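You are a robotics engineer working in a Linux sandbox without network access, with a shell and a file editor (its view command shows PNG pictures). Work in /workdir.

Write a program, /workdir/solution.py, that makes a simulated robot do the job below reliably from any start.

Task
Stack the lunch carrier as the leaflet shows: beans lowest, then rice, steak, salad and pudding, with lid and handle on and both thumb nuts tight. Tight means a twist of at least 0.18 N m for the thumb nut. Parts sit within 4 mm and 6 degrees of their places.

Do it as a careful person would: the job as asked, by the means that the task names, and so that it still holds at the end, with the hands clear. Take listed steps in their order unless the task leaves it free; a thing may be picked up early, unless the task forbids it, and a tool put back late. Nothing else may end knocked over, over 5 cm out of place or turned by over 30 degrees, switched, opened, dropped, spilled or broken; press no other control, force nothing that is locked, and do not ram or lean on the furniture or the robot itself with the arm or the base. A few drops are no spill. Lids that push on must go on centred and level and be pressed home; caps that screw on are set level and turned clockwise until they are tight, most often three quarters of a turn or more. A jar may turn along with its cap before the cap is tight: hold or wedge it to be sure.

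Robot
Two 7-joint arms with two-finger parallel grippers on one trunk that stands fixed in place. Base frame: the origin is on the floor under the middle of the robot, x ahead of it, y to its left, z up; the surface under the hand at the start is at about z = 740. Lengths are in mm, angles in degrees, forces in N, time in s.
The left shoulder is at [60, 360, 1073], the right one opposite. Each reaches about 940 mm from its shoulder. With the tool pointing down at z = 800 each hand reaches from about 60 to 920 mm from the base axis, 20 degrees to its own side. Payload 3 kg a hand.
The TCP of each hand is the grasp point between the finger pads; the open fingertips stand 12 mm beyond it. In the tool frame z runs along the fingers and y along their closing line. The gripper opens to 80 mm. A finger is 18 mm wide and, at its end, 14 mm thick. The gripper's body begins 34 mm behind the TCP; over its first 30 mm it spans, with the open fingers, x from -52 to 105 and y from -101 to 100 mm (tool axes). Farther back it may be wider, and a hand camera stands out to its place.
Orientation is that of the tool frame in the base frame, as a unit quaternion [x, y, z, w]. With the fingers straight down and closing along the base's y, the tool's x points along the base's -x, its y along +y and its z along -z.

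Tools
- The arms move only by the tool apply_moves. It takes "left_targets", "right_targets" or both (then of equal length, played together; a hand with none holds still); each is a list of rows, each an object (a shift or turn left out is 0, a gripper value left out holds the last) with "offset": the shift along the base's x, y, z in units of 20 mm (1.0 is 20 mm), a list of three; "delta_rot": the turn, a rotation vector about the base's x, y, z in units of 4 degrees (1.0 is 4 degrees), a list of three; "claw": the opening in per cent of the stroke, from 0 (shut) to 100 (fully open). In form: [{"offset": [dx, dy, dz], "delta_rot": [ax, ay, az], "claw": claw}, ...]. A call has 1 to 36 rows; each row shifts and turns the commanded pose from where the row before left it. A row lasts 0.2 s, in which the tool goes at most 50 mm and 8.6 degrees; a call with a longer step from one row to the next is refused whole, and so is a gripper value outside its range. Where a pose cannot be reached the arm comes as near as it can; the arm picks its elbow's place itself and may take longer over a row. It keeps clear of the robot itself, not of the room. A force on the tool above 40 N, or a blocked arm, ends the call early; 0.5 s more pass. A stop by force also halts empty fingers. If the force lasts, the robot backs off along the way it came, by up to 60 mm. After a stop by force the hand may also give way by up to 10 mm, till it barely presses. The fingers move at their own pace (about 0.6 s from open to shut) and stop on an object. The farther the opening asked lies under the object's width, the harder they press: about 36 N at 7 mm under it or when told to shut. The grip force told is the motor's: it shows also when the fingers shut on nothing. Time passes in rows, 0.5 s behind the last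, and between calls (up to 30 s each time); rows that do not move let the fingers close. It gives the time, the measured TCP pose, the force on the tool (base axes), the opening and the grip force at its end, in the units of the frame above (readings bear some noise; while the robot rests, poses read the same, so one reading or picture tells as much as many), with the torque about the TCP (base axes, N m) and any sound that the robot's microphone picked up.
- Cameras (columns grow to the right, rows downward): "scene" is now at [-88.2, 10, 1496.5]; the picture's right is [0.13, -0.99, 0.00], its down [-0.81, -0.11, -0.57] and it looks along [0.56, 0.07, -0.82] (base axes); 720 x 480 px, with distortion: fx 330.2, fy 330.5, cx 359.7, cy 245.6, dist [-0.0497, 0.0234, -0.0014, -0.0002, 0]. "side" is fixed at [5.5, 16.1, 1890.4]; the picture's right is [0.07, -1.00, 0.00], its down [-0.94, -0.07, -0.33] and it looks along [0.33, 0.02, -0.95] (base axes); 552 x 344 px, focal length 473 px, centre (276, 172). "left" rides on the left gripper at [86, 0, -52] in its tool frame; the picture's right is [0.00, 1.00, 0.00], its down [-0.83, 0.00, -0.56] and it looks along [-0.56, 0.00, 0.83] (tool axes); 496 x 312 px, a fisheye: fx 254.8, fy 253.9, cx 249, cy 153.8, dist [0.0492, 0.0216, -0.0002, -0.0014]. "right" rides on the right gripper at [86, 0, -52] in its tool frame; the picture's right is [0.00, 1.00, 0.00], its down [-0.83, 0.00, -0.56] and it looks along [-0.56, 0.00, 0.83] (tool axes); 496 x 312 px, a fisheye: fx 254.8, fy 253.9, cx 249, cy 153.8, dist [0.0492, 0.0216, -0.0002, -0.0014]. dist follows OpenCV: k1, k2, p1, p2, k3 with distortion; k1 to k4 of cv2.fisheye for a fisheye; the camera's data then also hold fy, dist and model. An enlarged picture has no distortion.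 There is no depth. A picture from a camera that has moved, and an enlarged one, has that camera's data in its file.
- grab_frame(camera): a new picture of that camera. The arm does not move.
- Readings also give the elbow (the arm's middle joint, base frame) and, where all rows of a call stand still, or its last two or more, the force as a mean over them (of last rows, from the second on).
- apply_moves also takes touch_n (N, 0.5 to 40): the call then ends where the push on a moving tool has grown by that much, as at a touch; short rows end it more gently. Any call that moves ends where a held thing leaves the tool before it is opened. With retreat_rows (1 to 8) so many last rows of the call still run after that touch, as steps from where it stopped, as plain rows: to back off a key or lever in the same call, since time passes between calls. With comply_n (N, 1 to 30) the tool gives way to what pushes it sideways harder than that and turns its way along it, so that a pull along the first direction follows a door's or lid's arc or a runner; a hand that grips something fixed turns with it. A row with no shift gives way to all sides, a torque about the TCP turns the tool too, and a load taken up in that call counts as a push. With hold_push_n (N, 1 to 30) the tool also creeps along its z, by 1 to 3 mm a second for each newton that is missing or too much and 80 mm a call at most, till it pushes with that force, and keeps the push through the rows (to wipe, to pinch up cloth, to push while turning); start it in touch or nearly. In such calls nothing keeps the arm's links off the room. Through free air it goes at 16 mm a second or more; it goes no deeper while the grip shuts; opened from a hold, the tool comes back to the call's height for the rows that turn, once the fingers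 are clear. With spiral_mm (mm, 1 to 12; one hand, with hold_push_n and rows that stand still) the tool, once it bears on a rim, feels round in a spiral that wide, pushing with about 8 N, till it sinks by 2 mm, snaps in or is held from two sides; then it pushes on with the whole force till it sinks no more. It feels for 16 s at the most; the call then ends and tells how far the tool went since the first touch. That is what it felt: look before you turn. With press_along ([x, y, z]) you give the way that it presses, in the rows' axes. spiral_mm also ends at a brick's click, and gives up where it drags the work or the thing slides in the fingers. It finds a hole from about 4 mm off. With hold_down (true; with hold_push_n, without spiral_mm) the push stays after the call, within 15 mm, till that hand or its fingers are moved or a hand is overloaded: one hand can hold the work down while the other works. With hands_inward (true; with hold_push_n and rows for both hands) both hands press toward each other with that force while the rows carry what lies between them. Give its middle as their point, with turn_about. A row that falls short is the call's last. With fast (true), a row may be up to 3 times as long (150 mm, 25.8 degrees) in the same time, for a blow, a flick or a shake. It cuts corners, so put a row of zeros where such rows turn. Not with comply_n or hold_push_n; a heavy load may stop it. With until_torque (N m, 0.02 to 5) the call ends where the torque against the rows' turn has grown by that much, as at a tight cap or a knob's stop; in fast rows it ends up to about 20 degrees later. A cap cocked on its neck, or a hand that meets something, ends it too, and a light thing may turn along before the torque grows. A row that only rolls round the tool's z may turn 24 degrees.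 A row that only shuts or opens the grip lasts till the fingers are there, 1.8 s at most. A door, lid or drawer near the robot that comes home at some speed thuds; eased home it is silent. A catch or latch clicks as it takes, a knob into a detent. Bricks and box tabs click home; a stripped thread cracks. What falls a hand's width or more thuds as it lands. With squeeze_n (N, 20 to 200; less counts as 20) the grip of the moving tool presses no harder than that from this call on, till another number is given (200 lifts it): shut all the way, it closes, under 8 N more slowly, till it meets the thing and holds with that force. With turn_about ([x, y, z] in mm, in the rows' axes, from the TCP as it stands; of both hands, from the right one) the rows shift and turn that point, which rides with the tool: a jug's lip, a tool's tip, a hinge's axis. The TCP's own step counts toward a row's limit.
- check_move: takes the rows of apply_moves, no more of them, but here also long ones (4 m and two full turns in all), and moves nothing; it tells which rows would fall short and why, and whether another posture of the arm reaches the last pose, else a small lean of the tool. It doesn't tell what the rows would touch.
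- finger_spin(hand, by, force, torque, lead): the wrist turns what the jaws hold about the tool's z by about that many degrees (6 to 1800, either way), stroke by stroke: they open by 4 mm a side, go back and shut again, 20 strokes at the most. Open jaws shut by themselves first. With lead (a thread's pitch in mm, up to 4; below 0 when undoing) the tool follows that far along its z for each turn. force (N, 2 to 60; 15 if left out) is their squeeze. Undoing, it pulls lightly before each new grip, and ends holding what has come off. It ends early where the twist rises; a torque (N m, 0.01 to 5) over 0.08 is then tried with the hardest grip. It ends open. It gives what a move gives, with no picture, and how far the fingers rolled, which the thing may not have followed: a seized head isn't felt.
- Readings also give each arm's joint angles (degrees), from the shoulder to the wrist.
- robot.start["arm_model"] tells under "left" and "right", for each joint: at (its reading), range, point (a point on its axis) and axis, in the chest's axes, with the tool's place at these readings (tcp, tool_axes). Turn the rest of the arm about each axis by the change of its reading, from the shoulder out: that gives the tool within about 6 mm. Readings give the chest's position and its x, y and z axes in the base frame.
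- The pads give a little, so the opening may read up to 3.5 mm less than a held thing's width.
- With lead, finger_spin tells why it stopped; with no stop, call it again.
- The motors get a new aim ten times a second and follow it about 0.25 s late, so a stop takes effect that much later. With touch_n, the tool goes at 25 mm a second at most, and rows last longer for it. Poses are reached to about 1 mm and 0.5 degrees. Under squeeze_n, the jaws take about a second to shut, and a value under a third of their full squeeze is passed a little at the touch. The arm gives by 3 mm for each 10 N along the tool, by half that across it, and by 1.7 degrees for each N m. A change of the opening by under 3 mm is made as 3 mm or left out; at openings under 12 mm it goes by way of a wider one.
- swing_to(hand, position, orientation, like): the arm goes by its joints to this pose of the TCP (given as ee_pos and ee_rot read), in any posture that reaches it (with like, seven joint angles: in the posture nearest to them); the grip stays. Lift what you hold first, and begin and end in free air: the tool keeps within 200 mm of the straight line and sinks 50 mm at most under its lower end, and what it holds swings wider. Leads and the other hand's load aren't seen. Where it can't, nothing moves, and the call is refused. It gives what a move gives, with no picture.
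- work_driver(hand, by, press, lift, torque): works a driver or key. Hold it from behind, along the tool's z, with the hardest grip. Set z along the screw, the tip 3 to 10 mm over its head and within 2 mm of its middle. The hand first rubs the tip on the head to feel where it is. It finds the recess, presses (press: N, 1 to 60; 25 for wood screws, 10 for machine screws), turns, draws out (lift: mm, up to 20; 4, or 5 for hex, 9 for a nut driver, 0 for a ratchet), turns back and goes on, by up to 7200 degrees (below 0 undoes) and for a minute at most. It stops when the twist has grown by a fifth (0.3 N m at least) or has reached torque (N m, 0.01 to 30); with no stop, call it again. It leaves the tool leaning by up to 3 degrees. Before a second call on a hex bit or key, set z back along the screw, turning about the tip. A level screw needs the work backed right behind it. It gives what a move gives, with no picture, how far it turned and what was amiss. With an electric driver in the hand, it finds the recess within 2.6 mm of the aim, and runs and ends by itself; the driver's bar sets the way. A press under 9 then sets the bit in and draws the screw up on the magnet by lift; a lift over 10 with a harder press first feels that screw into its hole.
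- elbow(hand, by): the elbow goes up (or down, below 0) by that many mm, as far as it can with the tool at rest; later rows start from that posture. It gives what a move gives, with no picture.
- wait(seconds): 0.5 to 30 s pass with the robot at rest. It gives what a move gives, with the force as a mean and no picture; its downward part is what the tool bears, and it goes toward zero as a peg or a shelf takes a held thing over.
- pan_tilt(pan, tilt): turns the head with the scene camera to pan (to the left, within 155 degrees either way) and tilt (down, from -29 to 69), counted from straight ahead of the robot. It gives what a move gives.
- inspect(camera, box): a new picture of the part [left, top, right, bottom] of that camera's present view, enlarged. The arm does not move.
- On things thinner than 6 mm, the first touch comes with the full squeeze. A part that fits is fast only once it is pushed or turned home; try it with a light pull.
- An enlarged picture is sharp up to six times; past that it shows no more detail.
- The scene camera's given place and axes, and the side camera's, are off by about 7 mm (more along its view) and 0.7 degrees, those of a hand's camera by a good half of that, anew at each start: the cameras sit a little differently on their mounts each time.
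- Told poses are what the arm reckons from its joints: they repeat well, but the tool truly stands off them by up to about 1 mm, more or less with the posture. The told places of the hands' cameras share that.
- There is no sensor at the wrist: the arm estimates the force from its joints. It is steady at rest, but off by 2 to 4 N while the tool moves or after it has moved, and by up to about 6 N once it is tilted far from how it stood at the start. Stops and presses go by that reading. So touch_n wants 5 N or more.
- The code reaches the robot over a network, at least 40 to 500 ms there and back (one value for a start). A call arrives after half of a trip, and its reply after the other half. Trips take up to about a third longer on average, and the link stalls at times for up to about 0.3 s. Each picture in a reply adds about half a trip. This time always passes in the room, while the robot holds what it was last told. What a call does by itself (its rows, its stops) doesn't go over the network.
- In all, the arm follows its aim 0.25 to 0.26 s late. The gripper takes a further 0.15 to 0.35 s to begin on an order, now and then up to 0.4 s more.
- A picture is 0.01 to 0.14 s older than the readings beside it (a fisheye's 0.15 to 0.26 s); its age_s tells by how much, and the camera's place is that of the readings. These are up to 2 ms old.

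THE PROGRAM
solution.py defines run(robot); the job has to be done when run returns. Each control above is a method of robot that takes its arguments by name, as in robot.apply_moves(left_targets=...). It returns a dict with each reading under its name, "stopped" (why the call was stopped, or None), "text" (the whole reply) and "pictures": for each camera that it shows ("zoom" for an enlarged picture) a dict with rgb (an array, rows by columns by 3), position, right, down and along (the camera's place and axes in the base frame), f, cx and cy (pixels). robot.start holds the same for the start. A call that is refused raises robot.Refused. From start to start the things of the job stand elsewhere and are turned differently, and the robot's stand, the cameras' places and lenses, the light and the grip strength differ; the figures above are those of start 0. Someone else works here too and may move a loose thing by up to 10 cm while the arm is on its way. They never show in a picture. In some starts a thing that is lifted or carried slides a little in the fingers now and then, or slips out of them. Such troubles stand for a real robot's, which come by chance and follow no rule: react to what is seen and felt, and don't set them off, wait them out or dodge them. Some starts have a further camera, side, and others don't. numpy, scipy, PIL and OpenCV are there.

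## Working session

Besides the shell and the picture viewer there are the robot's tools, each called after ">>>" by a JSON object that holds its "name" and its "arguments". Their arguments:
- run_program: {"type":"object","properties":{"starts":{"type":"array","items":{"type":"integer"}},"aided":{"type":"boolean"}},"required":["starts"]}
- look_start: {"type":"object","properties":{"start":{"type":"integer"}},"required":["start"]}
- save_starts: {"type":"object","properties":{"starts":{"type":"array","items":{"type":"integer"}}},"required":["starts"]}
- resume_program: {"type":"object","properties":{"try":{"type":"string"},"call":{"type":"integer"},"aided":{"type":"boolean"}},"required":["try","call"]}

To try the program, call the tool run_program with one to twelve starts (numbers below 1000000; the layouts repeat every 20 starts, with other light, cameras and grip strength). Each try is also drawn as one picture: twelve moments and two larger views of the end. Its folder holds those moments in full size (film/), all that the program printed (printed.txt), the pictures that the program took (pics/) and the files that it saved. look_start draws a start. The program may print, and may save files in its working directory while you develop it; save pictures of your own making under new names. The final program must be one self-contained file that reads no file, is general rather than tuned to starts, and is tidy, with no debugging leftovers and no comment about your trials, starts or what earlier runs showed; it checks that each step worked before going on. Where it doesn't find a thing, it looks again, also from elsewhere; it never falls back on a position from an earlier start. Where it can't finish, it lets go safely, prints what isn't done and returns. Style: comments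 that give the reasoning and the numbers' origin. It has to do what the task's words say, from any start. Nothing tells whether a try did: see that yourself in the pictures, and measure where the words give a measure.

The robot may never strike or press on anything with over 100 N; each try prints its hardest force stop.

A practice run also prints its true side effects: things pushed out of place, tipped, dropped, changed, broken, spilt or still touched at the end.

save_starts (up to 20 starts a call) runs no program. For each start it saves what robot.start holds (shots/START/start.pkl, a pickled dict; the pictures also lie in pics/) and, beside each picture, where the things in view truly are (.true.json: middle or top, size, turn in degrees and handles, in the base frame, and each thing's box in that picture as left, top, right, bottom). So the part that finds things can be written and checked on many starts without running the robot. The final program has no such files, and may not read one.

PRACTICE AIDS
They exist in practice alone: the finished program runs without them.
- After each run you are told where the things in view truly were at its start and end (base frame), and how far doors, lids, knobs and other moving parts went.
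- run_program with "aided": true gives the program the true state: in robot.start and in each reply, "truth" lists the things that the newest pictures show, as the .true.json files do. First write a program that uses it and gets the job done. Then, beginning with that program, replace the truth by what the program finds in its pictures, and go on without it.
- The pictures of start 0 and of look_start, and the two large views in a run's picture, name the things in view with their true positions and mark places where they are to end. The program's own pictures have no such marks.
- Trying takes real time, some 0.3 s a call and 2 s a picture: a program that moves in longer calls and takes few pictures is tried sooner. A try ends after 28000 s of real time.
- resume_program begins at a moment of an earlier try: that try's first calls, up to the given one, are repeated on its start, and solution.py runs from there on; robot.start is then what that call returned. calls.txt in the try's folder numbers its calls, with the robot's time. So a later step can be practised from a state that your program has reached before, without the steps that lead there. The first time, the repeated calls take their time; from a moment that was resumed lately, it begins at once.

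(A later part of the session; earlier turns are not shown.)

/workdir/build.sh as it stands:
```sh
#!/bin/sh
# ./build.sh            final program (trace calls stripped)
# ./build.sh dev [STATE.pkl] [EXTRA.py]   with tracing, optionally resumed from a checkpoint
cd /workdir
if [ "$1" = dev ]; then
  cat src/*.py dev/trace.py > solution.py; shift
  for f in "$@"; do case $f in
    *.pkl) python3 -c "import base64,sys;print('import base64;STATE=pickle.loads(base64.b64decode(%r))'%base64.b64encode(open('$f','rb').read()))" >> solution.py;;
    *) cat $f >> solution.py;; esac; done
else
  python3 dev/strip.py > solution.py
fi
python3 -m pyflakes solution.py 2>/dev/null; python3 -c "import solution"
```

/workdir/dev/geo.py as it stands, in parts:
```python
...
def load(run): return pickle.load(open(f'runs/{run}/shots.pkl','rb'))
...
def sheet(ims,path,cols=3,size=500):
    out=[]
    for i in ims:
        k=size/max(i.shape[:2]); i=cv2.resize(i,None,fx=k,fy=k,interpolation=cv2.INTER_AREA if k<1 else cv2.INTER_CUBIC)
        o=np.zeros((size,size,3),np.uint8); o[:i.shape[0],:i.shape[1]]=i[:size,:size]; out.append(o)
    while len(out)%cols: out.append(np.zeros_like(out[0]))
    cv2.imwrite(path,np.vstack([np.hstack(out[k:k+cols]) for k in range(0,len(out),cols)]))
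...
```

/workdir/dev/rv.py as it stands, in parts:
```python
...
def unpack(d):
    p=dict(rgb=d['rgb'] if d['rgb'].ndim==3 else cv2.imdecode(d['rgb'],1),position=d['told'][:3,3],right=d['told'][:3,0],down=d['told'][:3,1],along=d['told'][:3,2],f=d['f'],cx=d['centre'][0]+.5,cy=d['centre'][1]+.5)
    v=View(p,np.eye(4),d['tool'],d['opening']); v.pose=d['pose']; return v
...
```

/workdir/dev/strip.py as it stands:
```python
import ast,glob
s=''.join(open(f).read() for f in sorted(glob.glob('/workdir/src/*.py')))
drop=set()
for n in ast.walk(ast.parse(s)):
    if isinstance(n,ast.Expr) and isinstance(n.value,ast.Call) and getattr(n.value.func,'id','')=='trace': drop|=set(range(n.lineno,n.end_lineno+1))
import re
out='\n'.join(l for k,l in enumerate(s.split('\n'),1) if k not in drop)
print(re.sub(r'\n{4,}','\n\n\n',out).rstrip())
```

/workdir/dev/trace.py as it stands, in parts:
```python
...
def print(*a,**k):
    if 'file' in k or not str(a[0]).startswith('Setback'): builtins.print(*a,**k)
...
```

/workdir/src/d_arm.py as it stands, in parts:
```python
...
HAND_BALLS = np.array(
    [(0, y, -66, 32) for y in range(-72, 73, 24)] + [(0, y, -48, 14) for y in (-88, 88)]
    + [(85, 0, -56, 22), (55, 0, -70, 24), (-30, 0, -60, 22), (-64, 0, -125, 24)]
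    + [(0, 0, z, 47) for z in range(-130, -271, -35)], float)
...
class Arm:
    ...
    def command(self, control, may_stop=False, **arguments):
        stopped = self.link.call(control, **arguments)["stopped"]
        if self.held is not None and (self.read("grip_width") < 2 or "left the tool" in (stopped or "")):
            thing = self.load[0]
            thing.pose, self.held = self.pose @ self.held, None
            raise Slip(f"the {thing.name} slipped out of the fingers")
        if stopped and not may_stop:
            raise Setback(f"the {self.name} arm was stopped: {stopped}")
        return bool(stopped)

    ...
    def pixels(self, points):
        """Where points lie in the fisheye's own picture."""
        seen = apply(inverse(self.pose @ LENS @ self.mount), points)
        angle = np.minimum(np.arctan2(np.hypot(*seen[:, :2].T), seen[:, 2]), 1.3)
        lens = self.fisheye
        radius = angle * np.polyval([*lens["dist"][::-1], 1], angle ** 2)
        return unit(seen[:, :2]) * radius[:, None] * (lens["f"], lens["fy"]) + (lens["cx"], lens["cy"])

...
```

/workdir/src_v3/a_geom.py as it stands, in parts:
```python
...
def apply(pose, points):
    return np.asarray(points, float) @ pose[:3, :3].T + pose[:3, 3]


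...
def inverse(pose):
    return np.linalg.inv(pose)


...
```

```bash
cd /workdir && cat dev/trace.py dev/x_drop.py dev/x_d1.py dev/x_d2.py dev/rv.py dev/ed.py dev/sum.sh; for r in runs/024*; do echo $r; ls $r; grep DROP $r/trace.txt; done
```

```text
# ---- development only ----
import pickle, time, traceback
TRUTH={}; NPIC=[0]; CALLS=[0]; NOW=[0]; LOGF=[]
def log(*a):
    if not LOGF: LOGF.append(open('trace.txt','w'))
    print(*a,file=LOGF[0],flush=True)
_call=Link.call
def _c(self,control,**a):
    r=_call(self,control,**a); CALLS[0]+=1; NOW[0]=r.get('t',NOW[0])
    if r.get('truth'):
        TRUTH['now']=r['truth']
    x=[l for l in r['text'].split('\n') if l.startswith('heard') or 'short' in l or 'leant' in l or 'reach' in l]
    if x or (r.get('stopped') and 'touch_n' not in a and 'until_torque' not in a): log('   !',CALLS[0],f't{NOW[0]:.1f}',control,(r.get('stopped') or '')[:70],[l[:150] for l in x])
    return r
Link.call=_c
_fit=Fit.__init__
def _f(self,shape,views,guess,sigma,reaches,screens=(),pivot=None):
    _fit(self,shape,views,guess,sigma,reaches,screens,pivot); self.args=(shape,views,guess,sigma,reaches,screens)
Fit.__init__=_f
def R(v,n=1): return np.round(np.asarray(v,float),n).tolist()
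def pack(v): return dict(rgb=cv2.imencode('.png',v.rgb.astype(np.uint8))[1],told=v.told,pose=v.pose,tool=v.tool,opening=v.opening,f=v.f,centre=v.centre)
def keyof(name): return {'frame':'carrier frame','lid':'carrier lid','handle':'carrying handle'}.get(name,'thumb nut' if 'nut' in name else name)
def err(name,pose):
    T=[t for t in TRUTH.get('now',[]) if t['name']==keyof(name)]
    if not T or pose is None: return ''
    t=min(T,key=lambda t:np.linalg.norm(np.array(t['centre'])-pose[:3,3]))
    c=apply(pose,(0,0,t['size'][2]/2))
    return f"err {R(c-t['centre'])} {round(wrap(yaw_of(pose)-t['yaw'],180),1) if 'nut' not in name else ''} tilt {tilt_of(pose):.1f}/{t['tilt']}"
def shape_rec(sh):
    if isinstance(sh,Stack): return ('Stack',[(shape_rec(a),b) for a,b in sh.layers])
    return (type(sh).__name__,{a:b for a,b in vars(sh).items() if a in('places','low','food','wall')})
def trace(what,arm,**k):
    head=f"{CALLS[0]} t{NOW[0]:.1f} {what} {arm.name[0] if arm else ''}"; rec=dict(what=what,call=CALLS[0])
    if 'fit' in k:
        f=k.pop('fit'); t=k.pop('thing'); sh,views,*rest=f.args
        rec.update(name=t.name,shape=shape_rec(sh),views=[pack(v) for v in views],guess=rest[0],pose=f.pose,truth=TRUTH.get('now'),share=f.share())
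        head+=f" {t.name} share {f.share():.2f} hole {f.share('hole','tip'):.2f} {err(t.name,f.pose) if what!='rod' else ''}"
    if what=='calibrated':
        rec.update(views=[pack(p.view) for p in k.pop('probes')[:3]],x=k['x'],truth=TRUTH.get('now'))
    if what=='held': rec['before']=k.pop('before')
    if what=='rods': head+=' '+err('frame',k.pop('pose'))
    if what=='plan':
        p=k.pop('plan'); head+=f" {k.pop('part').name} strain {p.strain:.2f}"+(f" lean {lean_of(p.grip.pose):.0f}" if p.arm else '')
    if what=='hold':
        t=k.pop('part'); g=k.pop('grip'); head+=f" {t.name}"+(f" lean {lean_of(t.pose@g.pose):.0f} width {g.width}" if g else '')
    if what.startswith('setback'):
        j=k.pop('job')
        if k.pop('slip') and TRUTH:
            a=j.scene.working; p=a.load[0]
            j.scene.link.call('wait',seconds=2); j.scene.link.call('grab_frame',camera='scene')
            head+=f" at {R(p.pose[:3,3],0)} stack {R(j.scene.stack.pose[:2,3],0)} LANDED "+str([(t['centre'],t['tilt'],t['yaw']) for t in TRUTH['now'] if t['name']==keyof(p.name)])
    if what=='checkpoint':
        j=k.pop('job'); pickle.dump(state_of(j),open(f'state{CALLS[0]}.pkl','wb'))
    if what=='surveyed':
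        head+=' unknown '+str([t.name for t in k.pop('scene').things() if not t.known])
    if what in('stroke','twist','lowered','touch'): head+=f" F {arm.read('force')} T {arm.read('wrist_torque')[2]} w {arm.read('grip_width')} g {arm.read('grip_force')} z {arm.pose[2,3]:.1f} yaw {yaw_of(arm.pose):.0f}"
    if what in('along','nut') and TRUTH:
        f=[t for t in TRUTH['now'] if t['name']=='carrier frame']; h=[t for t in TRUTH['now'] if t['name']=='carrying handle']
        if f and h: head+=f" | frame {f[0]['yaw']} tilt {f[0]['tilt']} handle {h[0]['tilt']} nuts {[(wrap(t['yaw']-f[0]['yaw']),t['foot_top_z'][0]) for t in TRUTH['now'] if t['name']=='thumb nut' and t['centre'][2]>900]}"
    log(head,' '.join(f'{a} {b if isinstance(b,str) else R(b,2)}' for a,b in k.items()))
    if 'views' in rec:
        NPIC[0]+=1; pickle.dump(rec,open(f'rec{NPIC[0]:03d}.pkl','wb'))
STATE=None
def state_of(job):
    j=job.scene; names={id(p.shape):p.name for p in ALLPARTS}
    return dict(call=CALLS[0],table=j.table,bias=j.bias,free=j.free_rods,working=j.working.name if j.working else None,ground=j.ground,
        poses={t.name:t.pose for t in j.things()},layers=[(names[id(a)],b) for a,b in j.stack.shape.layers[1:]],
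        nuts=[(n.name,n.plan.arm.name,tuple(n.plan.grip),n.plan.goal,n.pose,n.turns) for n in job.nuts],cleared=job.cleared,
        mounts=[a.mount for a in j.arms],readings={k:v for k,v in j.link.readings.items() if k not in('pictures','text','truth')},
        fisheye={a.name:{k:(v if k!='rgb' else v.shape) for k,v in a.fisheye.items()} for a in j.arms})
ALLPARTS=[]
_parts=parts
def parts():
    ALLPARTS[:]=_parts(); return list(ALLPARTS)
def restore(job):
    S=STATE; j=job.scene; by={t.name:t for t in j.things()}
    j.table,j.bias,j.free_rods=S['table'],S['bias'],S['free']
    j.working=next((a for a in j.arms if a.name==S['working']),None)
    for n,p in S['poses'].items(): by[n].pose=p; by[n].known=p is not None
    j.ground=S.get('ground',np.float32([(300,-500),(300,500),(750,500),(750,-500)]))
    j.stack.shape=Stack(j.stack.shape.layers+[(by[n].shape,b) for n,b in S['layers']])
    j.loose=[p for p in j.loose if p.name in S['poses']]
    for n,a,g,goal,pose,turns in S.get('nuts',[]):
        t=by[n]; t.plan,t.pose,t.turns=Plan(0,j.arms[a=='right'],Grip(*g),goal),pose,turns; job.nuts.append(t)
    job.cleared=S.get('cleared',True)
    for a,m in zip(j.arms,S['mounts']): a.mount=m
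    CALLS[0]=S['call']
class Resumed:
    def __init__(s,robot):
        s.r=robot; s.start=dict(STATE['readings']); s.start.update(robot.start)
        s.start['pictures']={n:dict(f,rgb=np.zeros(f['rgb'],np.uint8)) for n,f in STATE['fisheye'].items()}
    def __getattr__(s,k): return getattr(s.r,k)
_run=run
import builtins
def print(*a,**k):
    if 'file' in k or not str(a[0]).startswith('Setback'): builtins.print(*a,**k)
def run(robot):
    if STATE: robot=Resumed(robot); Job.prepare=restore
    try: _run(robot)
    except Exception as e:
        log(traceback.format_exc()); builtins.print('CRASH',repr(e)[:150])
def tilted(arm,x,y,z,lean,roll=0):
    out=unit(np.array([x,y,0.])-arm.shoulder*(1,1,0)); h=math.degrees(math.atan2(out[1],out[0]))
    return rigid((x,y,z),np.cross(UP,out)*lean)@pointing_down(0,0,0,h+180+roll)
def truth_of(job,name,near):
    job.scene.link.call('grab_frame',camera='scene')
    T=[t for t in TRUTH['now'] if t['name']==keyof(name)]
    return min(T,key=lambda t:np.linalg.norm(np.array(t['centre'])-near)) if T else None
def drop(job,part,z,lean,roll=0):
    s=job.scene; arm,grip=job.planner.hold(part); job.pick(arm,part,grip)
    tool=job.planner.spot(arm,part,arm.held,grip.opening)[1]; x,y=(tool@arm.held)[:2,3]
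    arm.rise(s.table+HIGH); arm.swing(tilted(arm,x,y,s.table+HIGH,0,roll))
    p=tilted(arm,x,y,s.table+HIGH,lean,roll); arm.swing(p)
    if np.isfinite(arm.strain(raised(p,s.table+z)[None],s.tall_things())[0]): arm.glide(raised(arm.pose,s.table+z))
    job.release(arm); arm.claw(80); part.known=False; s.link.call('wait',seconds=2)
    arm.rise(s.table+HIGH); arm.swing(tilted(arm,x,y,s.table+HIGH,0,roll))
    return np.array([x,y,750])
def _run(robot):
    job=Job(robot); job.prepare(); s=job.scene; rng=np.random.default_rng(int(abs(s.stack.pose[0,3])))
    P=list(s.loose); n=0
    for part in [P[7],P[8],P[6],P[5],P[4],P[3],P[1]]:
        try:
            lean=rng.uniform(70,110) if 'nut' not in part.name else rng.uniform(60,90)
            near=drop(job,part,rng.uniform(140,200),lean,rng.choice([0,0,90]))
            top=s.top_view(); t=truth_of(job,part.name,near); log('DROP',part.name,round(lean),t and (t['centre'],t['tilt'],t['yaw']))
            if t is None: continue
            V=s.views_of(np.array(t['centre']),60 if 'nut' in part.name else 125); n+=1
            part.pose=upright(*t['centre'][:2],740,t['yaw']); part.known=True
            import copy; top.fields={}; top.tone=None; top.tints=None; top.rgb=cv2.imencode('.png',top.rgb.astype(np.uint8))[1]
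            pickle.dump(dict(name=part.name,t=t,views=[pack(v) for v in V],top=vars(top),table=s.table,truth=TRUTH['now']),open(f'drop{n}.pkl','wb'))
        except Setback as e:
            log('setback',e)
            for a in s.arms:
                if a.held is not None: job.release(a)
def _run(robot):
    job=Job(robot); s=job.scene; s.survey(); arm=s.arms[1]
    spots=grid(25,150,200,0).reshape(-1,3)+(500,-350,745); x,y,_=spots[gap(spots,s.obstacles()).argmax()]; log('spot',x,y,gap(spots,s.obstacles()).max())
    arm.claw(27)
    # side views of the right hand by the left one
    s.travel(arm,pointing_down(520,-120,1100,180)); arm.swing(pointing_down(520,-120,1100,180)); L=s.arms[0]
    L.swing(pointing_down(520,330,1150,90)); L.swing(pointing_down(520,330,1150,90)@rigid(turn=(0,-50,0))); L.rows([{}])
    v=L.look(apply(arm.pose,[(0,0,-90)]),170); pickle.dump(dict(v=pack(v),other=arm.pose),open('side.pkl','wb'))
    L.swing(pointing_down(520,330,1150,90)); s.park(L)
    for lean,roll in((45,0),(55,0),(65,0),(75,0),(25,180),(32,180),(40,180)):
        s.travel(arm,tilted(arm,x,y,1000,0,roll)); p=tilted(arm,x,y,s.table+HIGH,lean,roll); arm.swing(p); arm.glide(raised(p,830))
        arm.glide(raised(p,735),3,7); log('lean',lean,roll,'z',arm.pose[2,3]-740,'model',arm.pose[2,3]-hand_height(arm.pose),arm.link.readings['stopped'],arm.read('wrist_torque'),arm.read('force'),R(lean_of(arm.pose)))
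        arm.glide(raised(arm.pose,850)); arm.rise(s.table+HIGH); arm.swing(tilted(arm,x,y,s.table+HIGH,0,roll))
import sys,pickle,glob,os; sys.path.insert(0,'/workdir')
for f in sorted(glob.glob('/workdir/src/*.py')): exec(open(f).read())
src=open('/workdir/dev/geo.py').read(); exec(src[src.index('def draw'):src.index('def bead')])
def unpack(d):
    p=dict(rgb=d['rgb'] if d['rgb'].ndim==3 else cv2.imdecode(d['rgb'],1),position=d['told'][:3,3],right=d['told'][:3,0],down=d['told'][:3,1],along=d['told'][:3,2],f=d['f'],cx=d['centre'][0]+.5,cy=d['centre'][1]+.5)
    v=View(p,np.eye(4),d['tool'],d['opening']); v.pose=d['pose']; return v
def recs(run):
    for f in sorted(glob.glob(f'/workdir/runs/{run}/rec*.pkl')):
        r=pickle.load(open(f,'rb')); r['file']=f; yield r
def shape_of(r):
    n,k=r['shape'] if isinstance(r,dict) else r
    if n=='Stack': return Stack([(shape_of(a),b) for a,b in k])
    return globals()[n](**k)
def show(rs,path='/workdir/pics/m.png',cols=4,size=380,crop=True):
    ims=[]
    for r in rs:
        for d in r['views']:
            v=unpack(d); ims.append(draw(v,[Probes(shape_of(r),v,r['pose']).search(.6)],crop=crop)); cv2.putText(ims[-1],str(r['call']),(5,40),0,1.2,(0,0,255),2)
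    sheet(ims,path,cols,size)
if __name__=='__main__':
    C=[int(a) for a in sys.argv[2:]]; show([r for r in recs(sys.argv[1]) if r['call'] in C and 'shape' in r],crop=not os.environ.get('FULL'))
class F:
    def __init__(s,p): s.p='/workdir/'+p; s.s=open(s.p).read()
    def rep(s,a,b):
        assert s.s.count(a)>=1,('missing',a); s.s=s.s.replace(a,b,1); return s
    def span(s,a,z,b):
        i=s.s.index(a); j=s.s.index(z,i) if z else len(s.s); s.s=s.s[:i]+b+s.s[j:]; return s
    def save(s): open(s.p,'w').write(s.s)
#!/bin/sh
# summary of the newest run (or run number $1)
cd /workdir; n=${1:-$(ls runs | sort | tail -1 | cut -c1-3)}
for d in runs/${n}_*; do echo "== $d $(tail -1 $d/printed.txt | cut -c1-80)"; grep -E "setback|hold |spot |Error|File|unknown \['|found|search|  ! " $d/trace.txt | grep -v "left the tool" | cut -c1-${W:-210}; done
runs/024_start0
calls.txt
drop1.pkl
drop2.pkl
drop3.pkl
film
film.png
pics
printed.txt
rec001.pkl
rec002.pkl
rec003.pkl
rec004.pkl
rec005.pkl
rec006.pkl
rec007.pkl
rec008.pkl
rec009.pkl
rec010.pkl
rec011.pkl
rec012.pkl
rec013.pkl
rec014.pkl
rec015.pkl
rec016.pkl
rec017.pkl
rec018.pkl
rec019.pkl
solution.py
state38.pkl
trace.txt
DROP first thumb nut 64 ([432.0, -205.0, 747.0], 0, 55.0)
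DROP handle 82 ([342.0, -316.0, 762.0], 0, 11.0)
DROP rice pan 104 ([420.0, 136.0, 761.0], 0, 47.0)
runs/024_start16
calls.txt
drop1.pkl
drop2.pkl
drop3.pkl
drop4.pkl
drop5.pkl
drop6.pkl
film
film.png
pics
printed.txt
rec001.pkl
rec002.pkl
rec003.pkl
rec004.pkl
rec005.pkl
rec006.pkl
rec007.pkl
rec008.pkl
rec009.pkl
rec010.pkl
rec011.pkl
rec012.pkl
rec013.pkl
rec014.pkl
rec015.pkl
rec016.pkl
rec017.pkl
rec018.pkl
rec019.pkl
rec020.pkl
rec021.pkl
rec022.pkl
rec023.pkl
solution.py
state40.pkl
trace.txt
DROP first thumb nut 69 ([360.0, 96.0, 747.0], 0, -26.0)
DROP second thumb nut 66 ([251.0, -141.0, 747.0], 180, -20.0)
DROP handle 77 ([458.0, -31.0, 762.0], 0, 137.0)
DROP pudding pan 93 ([483.0, 265.0, 765.0], 4, 29.0)
DROP salad pan 70 ([255.0, 584.0, 761.0], 0, -44.0)
DROP rice pan 100 ([504.0, 198.0, 793.0], 35, 47.0)
runs/024_start19
calls.txt
drop1.pkl
drop2.pkl
drop3.pkl
drop4.pkl
drop5.pkl
drop6.pkl
drop7.pkl
film
film.png
pics
printed.txt
rec001.pkl
rec002.pkl
rec003.pkl
rec004.pkl
rec005.pkl
rec006.pkl
rec007.pkl
rec008.pkl
rec009.pkl
rec010.pkl
rec011.pkl
rec012.pkl
rec013.pkl
rec014.pkl
rec015.pkl
rec016.pkl
rec017.pkl
rec018.pkl
rec019.pkl
rec020.pkl
rec021.pkl
rec022.pkl
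rec023.pkl
solution.py
state41.pkl
trace.txt
DROP first thumb nut 76 ([349.0, -231.0, 747.0], 0, -98.0)
DROP second thumb nut 72 ([90.0, 93.0, 147.0], 180, 45.0)
DROP handle 89 ([375.0, -3.0, 750.0], 95, -139.0)
DROP lid 71 ([318.0, -37.0, 767.0], 18, 27.0)
DROP pudding pan 83 ([474.0, 359.0, 766.0], 6, 50.0)
DROP salad pan 87 ([399.0, -75.0, 21.0], 0, 140.0)
DROP rice pan 72 ([334.0, 234.0, 783.0], 31, -81.0)
runs/024_start9
calls.txt
drop1.pkl
drop2.pkl
drop3.pkl
drop4.pkl
drop5.pkl
drop6.pkl
film
film.png
pics
printed.txt
rec001.pkl
rec002.pkl
rec003.pkl
rec004.pkl
rec005.pkl
rec006.pkl
rec007.pkl
rec008.pkl
rec009.pkl
rec010.pkl
rec011.pkl
rec012.pkl
rec013.pkl
rec014.pkl
rec015.pkl
rec016.pkl
rec017.pkl
rec018.pkl
rec019.pkl
rec020.pkl
rec021.pkl
rec022.pkl
solution.py
state44.pkl
trace.txt
DROP first thumb nut 60 ([603.0, -182.0, 747.0], 0, -41.0)
DROP second thumb nut 74 ([743.0, -393.0, 758.0], 0, 24.0)
DROP handle 77 ([766.0, -361.0, 10.0], 95, -165.0)
DROP pudding pan 73 ([487.0, 313.0, 782.0], 29, 109.0)
DROP salad pan 71 ([435.0, 488.0, 761.0], 0, -30.0)
DROP rice pan 74 ([508.0, -206.0, 761.0], 0, 159.0)
```

```bash
cd /workdir && cat > dev/d1.py <<'E'
from rv import *
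ims=[]
for f in sorted(glob.glob('/workdir/runs/024_*/drop*.pkl')):
    d=pickle.load(open(f,'rb')); t=d['t']
    if t['centre'][2]<700 or (t['tilt']==0 and 'nut' not in d['name']): continue
    print(f,d['name'],t['centre'],t['tilt'],len(d['views']))
    for v in d['views'][:2]:
        im=unpack(v).rgb.astype(np.uint8)[...,::-1].copy(); cv2.putText(im,f"{f[18:28]}{f[-5]} {t['tilt']}",(5,40),0,1.2,(0,0,255),2); ims.append(im)
sheet(ims,'/workdir/pics/m.png',5,380)
E
cd dev && python3 d1.py; sed -n '/def draw/,/def bead/p' geo.py
```

```text
/workdir/runs/024_start0/drop1.pkl first thumb nut [432.0, -205.0, 747.0] 0 3
/workdir/runs/024_start16/drop1.pkl first thumb nut [360.0, 96.0, 747.0] 0 3
/workdir/runs/024_start16/drop2.pkl second thumb nut [251.0, -141.0, 747.0] 180 3
/workdir/runs/024_start16/drop4.pkl pudding pan [483.0, 265.0, 765.0] 4 3
/workdir/runs/024_start16/drop6.pkl rice pan [504.0, 198.0, 793.0] 35 3
/workdir/runs/024_start19/drop1.pkl first thumb nut [349.0, -231.0, 747.0] 0 3
/workdir/runs/024_start19/drop3.pkl handle [375.0, -3.0, 750.0] 95 3
/workdir/runs/024_start19/drop4.pkl lid [318.0, -37.0, 767.0] 18 3
/workdir/runs/024_start19/drop5.pkl pudding pan [474.0, 359.0, 766.0] 6 3
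/workdir/runs/024_start19/drop7.pkl rice pan [334.0, 234.0, 783.0] 31 3
/workdir/runs/024_start9/drop1.pkl first thumb nut [603.0, -182.0, 747.0] 0 3
/workdir/runs/024_start9/drop2.pkl second thumb nut [743.0, -393.0, 758.0] 0 3
/workdir/runs/024_start9/drop4.pkl pudding pan [487.0, 313.0, 782.0] 29 3
def draw(v,probes,sc=2,crop=True):
    im=cv2.resize(v.rgb.astype(np.uint8)[:,:,::-1],None,fx=sc,fy=sc,interpolation=cv2.INTER_CUBIC).copy()
    for p in probes:
        h=p.hits() if hasattr(p,'weight') else np.ones(len(p.pixels),bool)
        for q,k in zip(p.pixels,h): cv2.circle(im,tuple(int(round(t*16)) for t in (q+.5)*sc-.5),12,(255,0,255) if k else (0,255,255),-1,cv2.LINE_AA,4)
    if crop:
        P=np.vstack([p.pixels for p in probes])*sc
        if len(P):
            lo=np.maximum(P.min(0)-25,0).astype(int); hi=(P.max(0)+25).astype(int); im=im[lo[1]:hi[1],lo[0]:hi[0]]
    return im
def sheet(ims,path,cols=3,size=500):
    out=[]
    for i in ims:
        k=size/max(i.shape[:2]); i=cv2.resize(i,None,fx=k,fy=k,interpolation=cv2.INTER_AREA if k<1 else cv2.INTER_CUBIC)
        o=np.zeros((size,size,3),np.uint8); o[:i.shape[0],:i.shape[1]]=i[:size,:size]; out.append(o)
    while len(out)%cols: out.append(np.zeros_like(out[0]))
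    cv2.imwrite(path,np.vstack([np.hstack(out[k:k+cols]) for k in range(0,len(out),cols)]))
def bead(name,r,z,t,eye,n=120):
```

View /workdir/pics/m.png

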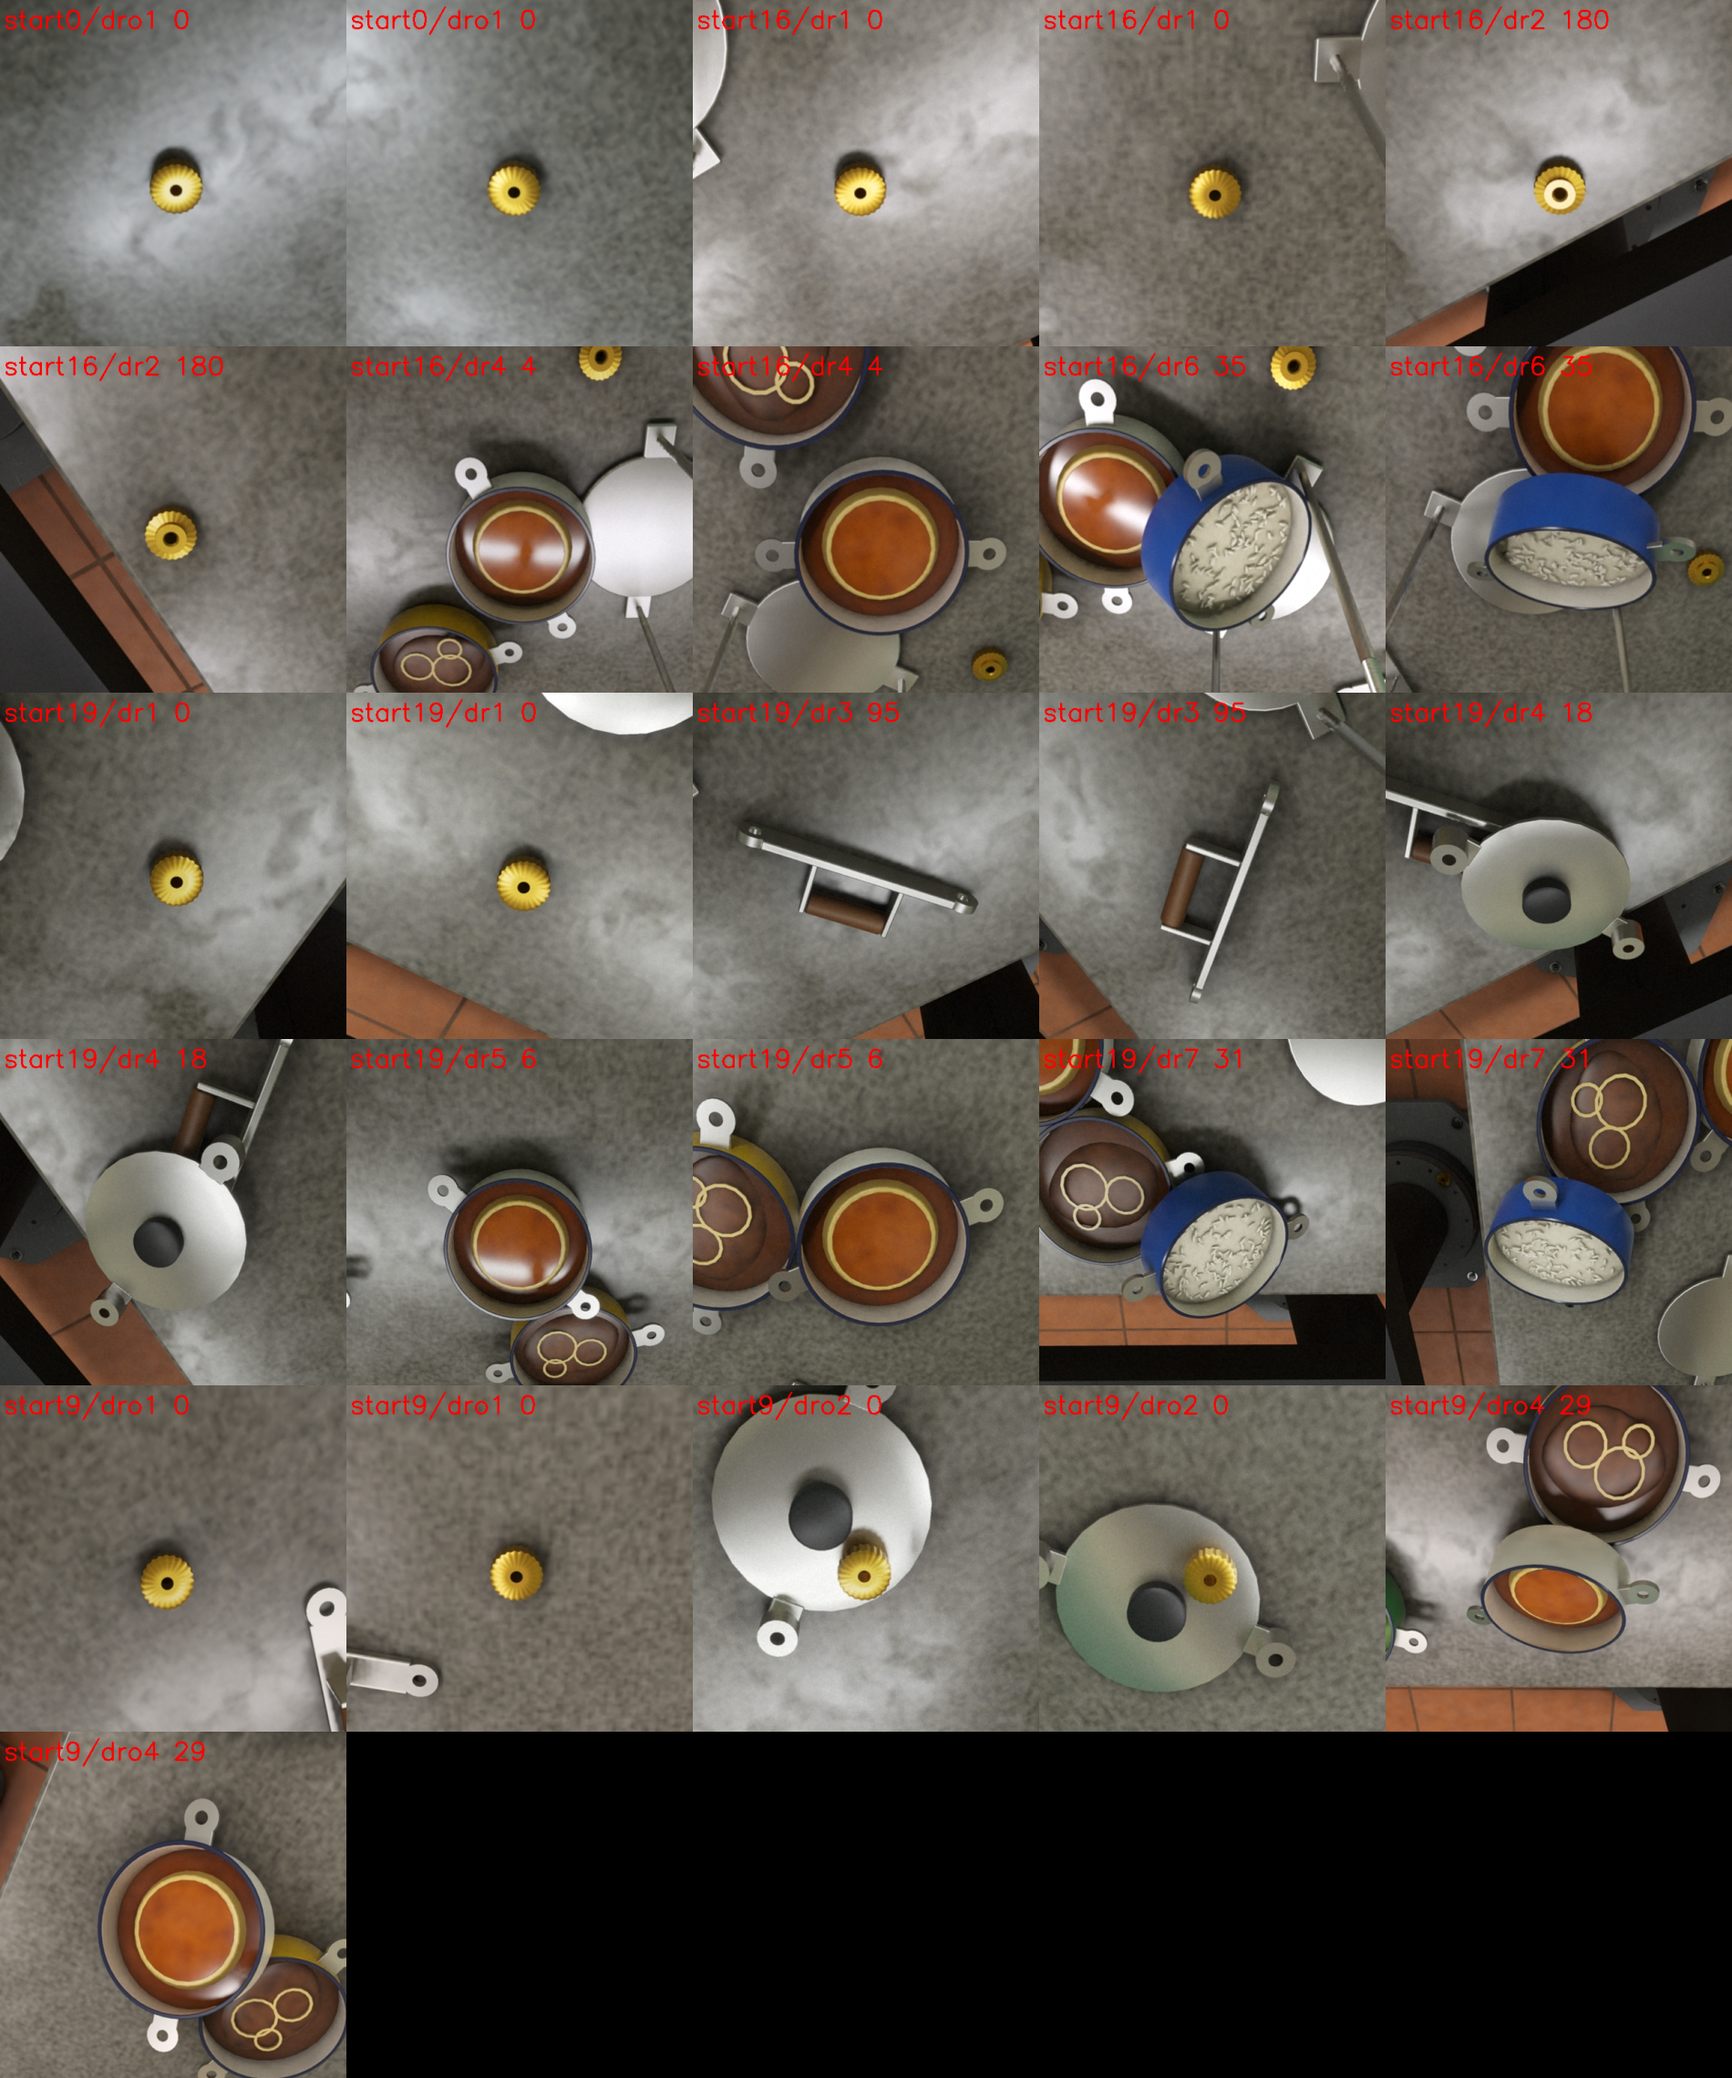

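```bash
cd /workdir && ./build.sh dev dev/x_drop.py dev/x_d2.py
```

```text
(no output)
```

>>> {"name": "run_program", "arguments": {"starts": [17], "aided": true}}

```text
start 17: the program ran to its end; ended at 206 s after 92 calls; force stops 0; side effects: none; picture: runs/025_start17/film.png
truly, at the start (base frame, mm): carrier frame middle [444.0, 96.0, 862.0], turned -87.0 degrees; bean pan middle [565.0, 519.0, 761.0], turned 118.0 degrees; rice pan middle [641.0, 83.0, 761.0], turned -22.0 degrees; steak pan middle [385.0, 290.0, 761.0], turned -63.0 degrees; salad pan middle [356.0, 497.0, 761.0], turned -102.0 degrees; pudding pan middle [519.0, 312.0, 761.0], turned -75.0 degrees; carrier lid middle [706.0, -254.0, 752.0], turned 12.0 degrees; carrying handle middle [437.0, -92.0, 762.0], turned -74.0 degrees; thumb nut middle [280.0, 65.0, 747.0], turned 49.0 degrees; thumb nut middle [438.0, -210.0, 747.0], turned -18.0 degrees; carrier leaflet middle [783.0, 423.0, 873.0], turned -90.0 degrees
truly, at the end (base frame, mm): carrier frame middle [444.0, 96.0, 862.0], turned -87.0 degrees; bean pan middle [565.0, 519.0, 761.0], turned 118.0 degrees; rice pan middle [641.0, 83.0, 761.0], turned -22.0 degrees; steak pan middle [385.0, 290.0, 761.0], turned -63.0 degrees; salad pan middle [356.0, 497.0, 761.0], turned -102.0 degrees; pudding pan middle [519.0, 312.0, 761.0], turned -75.0 degrees; carrier lid middle [706.0, -254.0, 752.0], turned 12.0 degrees; carrying handle middle [437.0, -92.0, 762.0], turned -74.0 degrees; thumb nut middle [280.0, 65.0, 747.0], turned 49.0 degrees; thumb nut middle [438.0, -210.0, 747.0], turned -18.0 degrees
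```

```bash
cd /workdir && cat runs/025_start17/trace.txt | cut -c1-260; cat > dev/d2.py <<'E'
from rv import *
d=pickle.load(open('/workdir/runs/025_start17/side.pkl','rb')); v=unpack(d['v']); im=v.rgb.astype(np.uint8)[...,::-1].copy()
k=2; im=cv2.resize(im,None,fx=k,fy=k)
for b in HAND_BALLS:
    p=apply(d['other'],b[:3]); q=v.pixels(p); dep=apply(inverse(v.pose),p)[2]
    cv2.circle(im,tuple(int(t*k) for t in q),int(b[3]*v.f/dep*k),(0,0,255),1)
cv2.imwrite('/workdir/pics/m.png',im); print(im.shape)
E
cd dev; python3 d2.py
```

```text
11 t7.4 surveyed  unknown [] 
spot 350 -550 344.6185299172367
lean 45 0 z 15.200000000000045 model 0.8560482539936629 stopped in row 27 (right hand): the force on the tool changed by as much as was asked; the commanded pose now lies on the row's line, as far along as the tool got [0.0, 0.22, -0.11] [-1.2, -1.8, 0.2] 45.1
lean 55 0 z 16.200000000000045 model 11.762666914669921 stopped in row 27 (right hand): the force on the tool changed by as much as was asked; the commanded pose now lies on the row's line, as far along as the tool got [-0.22, 0.13, -0.05] [-1.6, -0.4, 1.7] 54
lean 65 0 z 28.100000000000023 model 28.926152589554135 stopped in row 22 (right hand): the force on the tool changed by as much as was asked; the commanded pose now lies on the row's line, as far along as the tool got [-0.17, 0.19, -0.08] [0.8, -1.5, 1.7] 64.
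lean 75 0 z 38.700000000000045 model 53.3239872586247 stopped in row 19 (right hand): the force on the tool changed by as much as was asked; the commanded pose now lies on the row's line, as far along as the tool got [0.02, 0.33, -0.05] [1.0, -1.0, -0.6] 74.9
lean 25 180 z 15.0 model 7.026109762350529 stopped in row 27 (right hand): the force on the tool changed by as much as was asked; the commanded pose now lies on the row's line, as far along as the tool got [0.01, 0.18, -0.1] [-1.0, -0.7, 1.0] 24.9
lean 32 180 z 15.200000000000045 model 19.939377638417568 stopped in row 28 (right hand): the force on the tool changed by as much as was asked; the commanded pose now lies on the row's line, as far along as the tool got [0.03, 0.07, -0.16] [-0.4, -1.6, 1.1] 3
lean 40 180 z 24.100000000000023 model 33.74018356476415 stopped in row 24 (right hand): the force on the tool changed by as much as was asked; the commanded pose now lies on the row's line, as far along as the tool got [0.13, 0.34, -0.12] [-0.1, -1.1, 0.0] 40
(992, 992, 3)
```

View /workdir/pics/m.png

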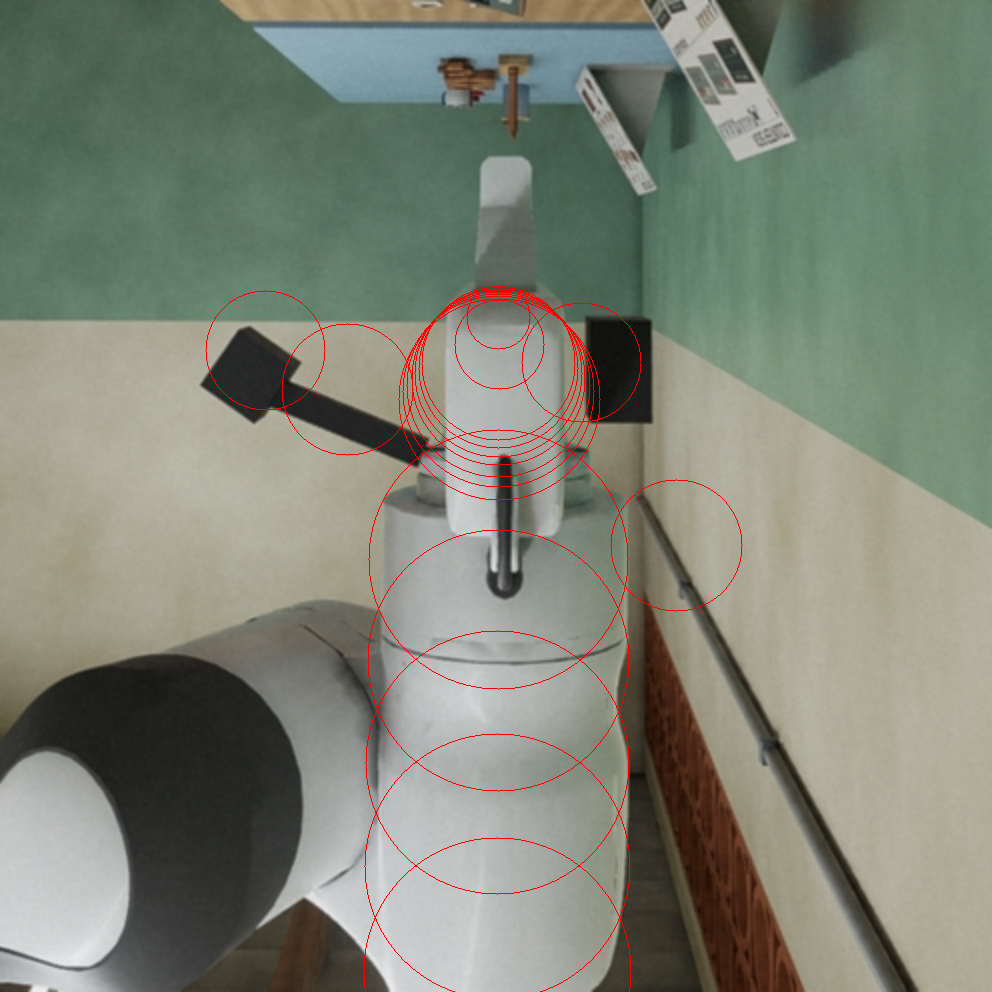

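```bash
cd /workdir && grep -H "slipped out" runs/*/trace.txt | sed 's/runs\///; s/\/trace.txt//; s/setback the//; s/slipped out of the fingers//' | cut -c1-230; grep -h "  ! " runs/023*/trace.txt | grep -v "left the tool" | cut -c1-250 | head -30
```

```text
012_start0:210 t402.3 setback it   
015_start18:67 t116.0 setback it   
015_start18:231 t333.7 setback it   
015_start4:208 t295.8 setback it   
015_start4:280 t382.1 setback it   
015_start4:355 t466.6 setback it   
016_start3:247 t417.8 setback it   
017_start3:65 t131.1 setback it   
017_start3:105 t193.6 setback it   
017_start3:144 t250.4 setback it   
022_start15:187 t291.6  salad pan   at [472.0, 254.0, 801.0] stack [375.0, -258.0] LANDED [([464.0, 282.0, 761.0], 0, 25.0)] 
022_start15:349 t529.3  handle   at [511.0, -207.0, 938.0] stack [375.0, -257.0] LANDED [([512.0, -204.0, 762.0], 0, -76.0)] 
022_start5:49 t124.3  bean pan   at [571.0, 482.0, 792.0] stack [323.0, 114.0] LANDED [([571.0, 480.0, 761.0], 0, -6.0)] 
023_start15:164 t283.7  steak pan   at [590.0, -171.0, 803.0] stack [375.0, -257.0] LANDED [([590.0, -167.0, 761.0], 0, -69.0)] 
023_start15:284 t473.2  pudding pan   at [609.0, -147.0, 800.0] stack [375.0, -258.0] LANDED [([613.0, -142.0, 761.0], 0, 139.0)] 
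023_start15:434 t690.1  first thumb nut   at [442.0, -119.0, 1005.0] stack [374.0, -258.0] LANDED [([500.0, -36.0, 747.0], 180, 34.0), ([538.0, -525.0, 747.0], 0, 179.0)] 
023_start15:517 t789.8  first thumb nut   at [500.0, -25.0, 748.0] stack [375.0, -257.0] LANDED [([475.0, -32.0, 747.0], 180, 96.0), ([538.0, -525.0, 747.0], 0, 179.0)] 
023_start21:293 t484.9  handle   at [641.0, -230.0, 801.0] stack [505.0, -51.0] LANDED [([636.0, -261.0, 762.0], 0, -117.0)] 
023_start21:364 t611.8  first thumb nut   at [367.0, -91.0, 796.0] stack [505.0, -51.0] LANDED [([352.0, -81.0, 753.0], 90, -120.0), ([397.0, -479.0, 747.0], 0, -83.0)] 
023_start22:203 t338.8  salad pan   at [356.0, 391.0, 800.0] stack [455.0, 100.0] LANDED [([367.0, 390.0, 761.0], 0, 79.0)] 
023_start22:383 t597.4  first thumb nut   at [342.0, -261.0, 799.0] stack [454.0, 100.0] LANDED [([274.0, -285.0, 747.0], 0, 128.0), ([316.0, -377.0, 747.0], 0, 79.0)] 
023_start22:411 t655.0  first thumb nut   at [401.0, -251.0, 763.0] stack [454.0, 100.0] LANDED [([393.0, -212.0, 747.0], 180, -100.0), ([316.0, -377.0, 747.0], 0, 79.0)] 
023_start5:339 t676.5  first thumb nut   at [504.0, 95.0, 799.0] stack [323.0, 114.0] LANDED [([501.0, 67.0, 747.0], 0, -71.0), ([301.0, -42.0, 747.0], 0, -106.0)] 
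023_start5:532 t1046.8  second thumb nut   at [501.0, 69.0, 936.0] stack [322.0, 114.0] LANDED [([548.0, -115.0, 747.0], 180, -140.0), ([272.0, 64.0, 972.0], 0, 127.0)] 
024_start0: second thumb nut 
024_start16: lid 
   ! 366 t591.6 apply_moves  ['left hand out of reach, approached as far as the arm can: row 2 (row 2: the arm would meet the other arm; short by 17.0 mm and 0.0 degrees)']
   ! 368 t593.0 apply_moves  ['left hand out of reach, approached as far as the arm can: row 1 (row 1: the arm would meet the other arm; short by 29.0 mm and 0.0 degrees)']
   ! 370 t594.4 apply_moves  ['left hand out of reach, approached as far as the arm can: row 1 (row 1: the arm would meet the other arm; short by 4.0 mm and 0.0 degrees)']
   ! 371 t595.3 apply_moves  ['left hand out of reach, approached as far as the arm can: row 1 (row 1: the arm would meet the other arm; short by 5.0 mm and 0.0 degrees)']
   ! 397 t646.2 apply_moves  ['left hand out of reach, approached as far as the arm can: row 2 (row 2: the arm would meet the other arm; short by 3.0 mm and 0.0 degrees)']
   ! 399 t647.6 apply_moves  ['left hand out of reach, approached as far as the arm can: row 1 (row 1: the arm would meet the other arm; short by 28.0 mm and 0.0 degrees)']
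   ! 401 t649.0 apply_moves  ['left hand out of reach, approached as far as the arm can: row 1 (row 1: the arm would meet the other arm; short by 4.0 mm and 0.0 degrees)']
   ! 402 t649.9 apply_moves  ['left hand out of reach, approached as far as the arm can: row 1 (row 1: the arm would meet the other arm; short by 5.0 mm and 0.0 degrees)']
   ! 428 t706.6 apply_moves  ['left hand out of reach, approached as far as the arm can: row 3 (row 3: the arm would meet the other arm; short by 18.0 mm and 0.0 degrees)']
   ! 430 t708.0 apply_moves  ['left hand out of reach, approached as far as the arm can: row 1 (row 1: the arm would meet the other arm; short by 29.0 mm and 0.0 degrees)']
   ! 432 t709.4 apply_moves  ['left hand out of reach, approached as far as the arm can: row 1 (row 1: the arm would meet the other arm; short by 5.0 mm and 0.0 degrees)']
   ! 433 t710.4 apply_moves  ['left hand out of reach, approached as far as the arm can: row 1 (row 1: the arm would meet the other arm; short by 5.0 mm and 0.0 degrees)']
   ! 435 t692.7 wait  ['heard: thud']
```

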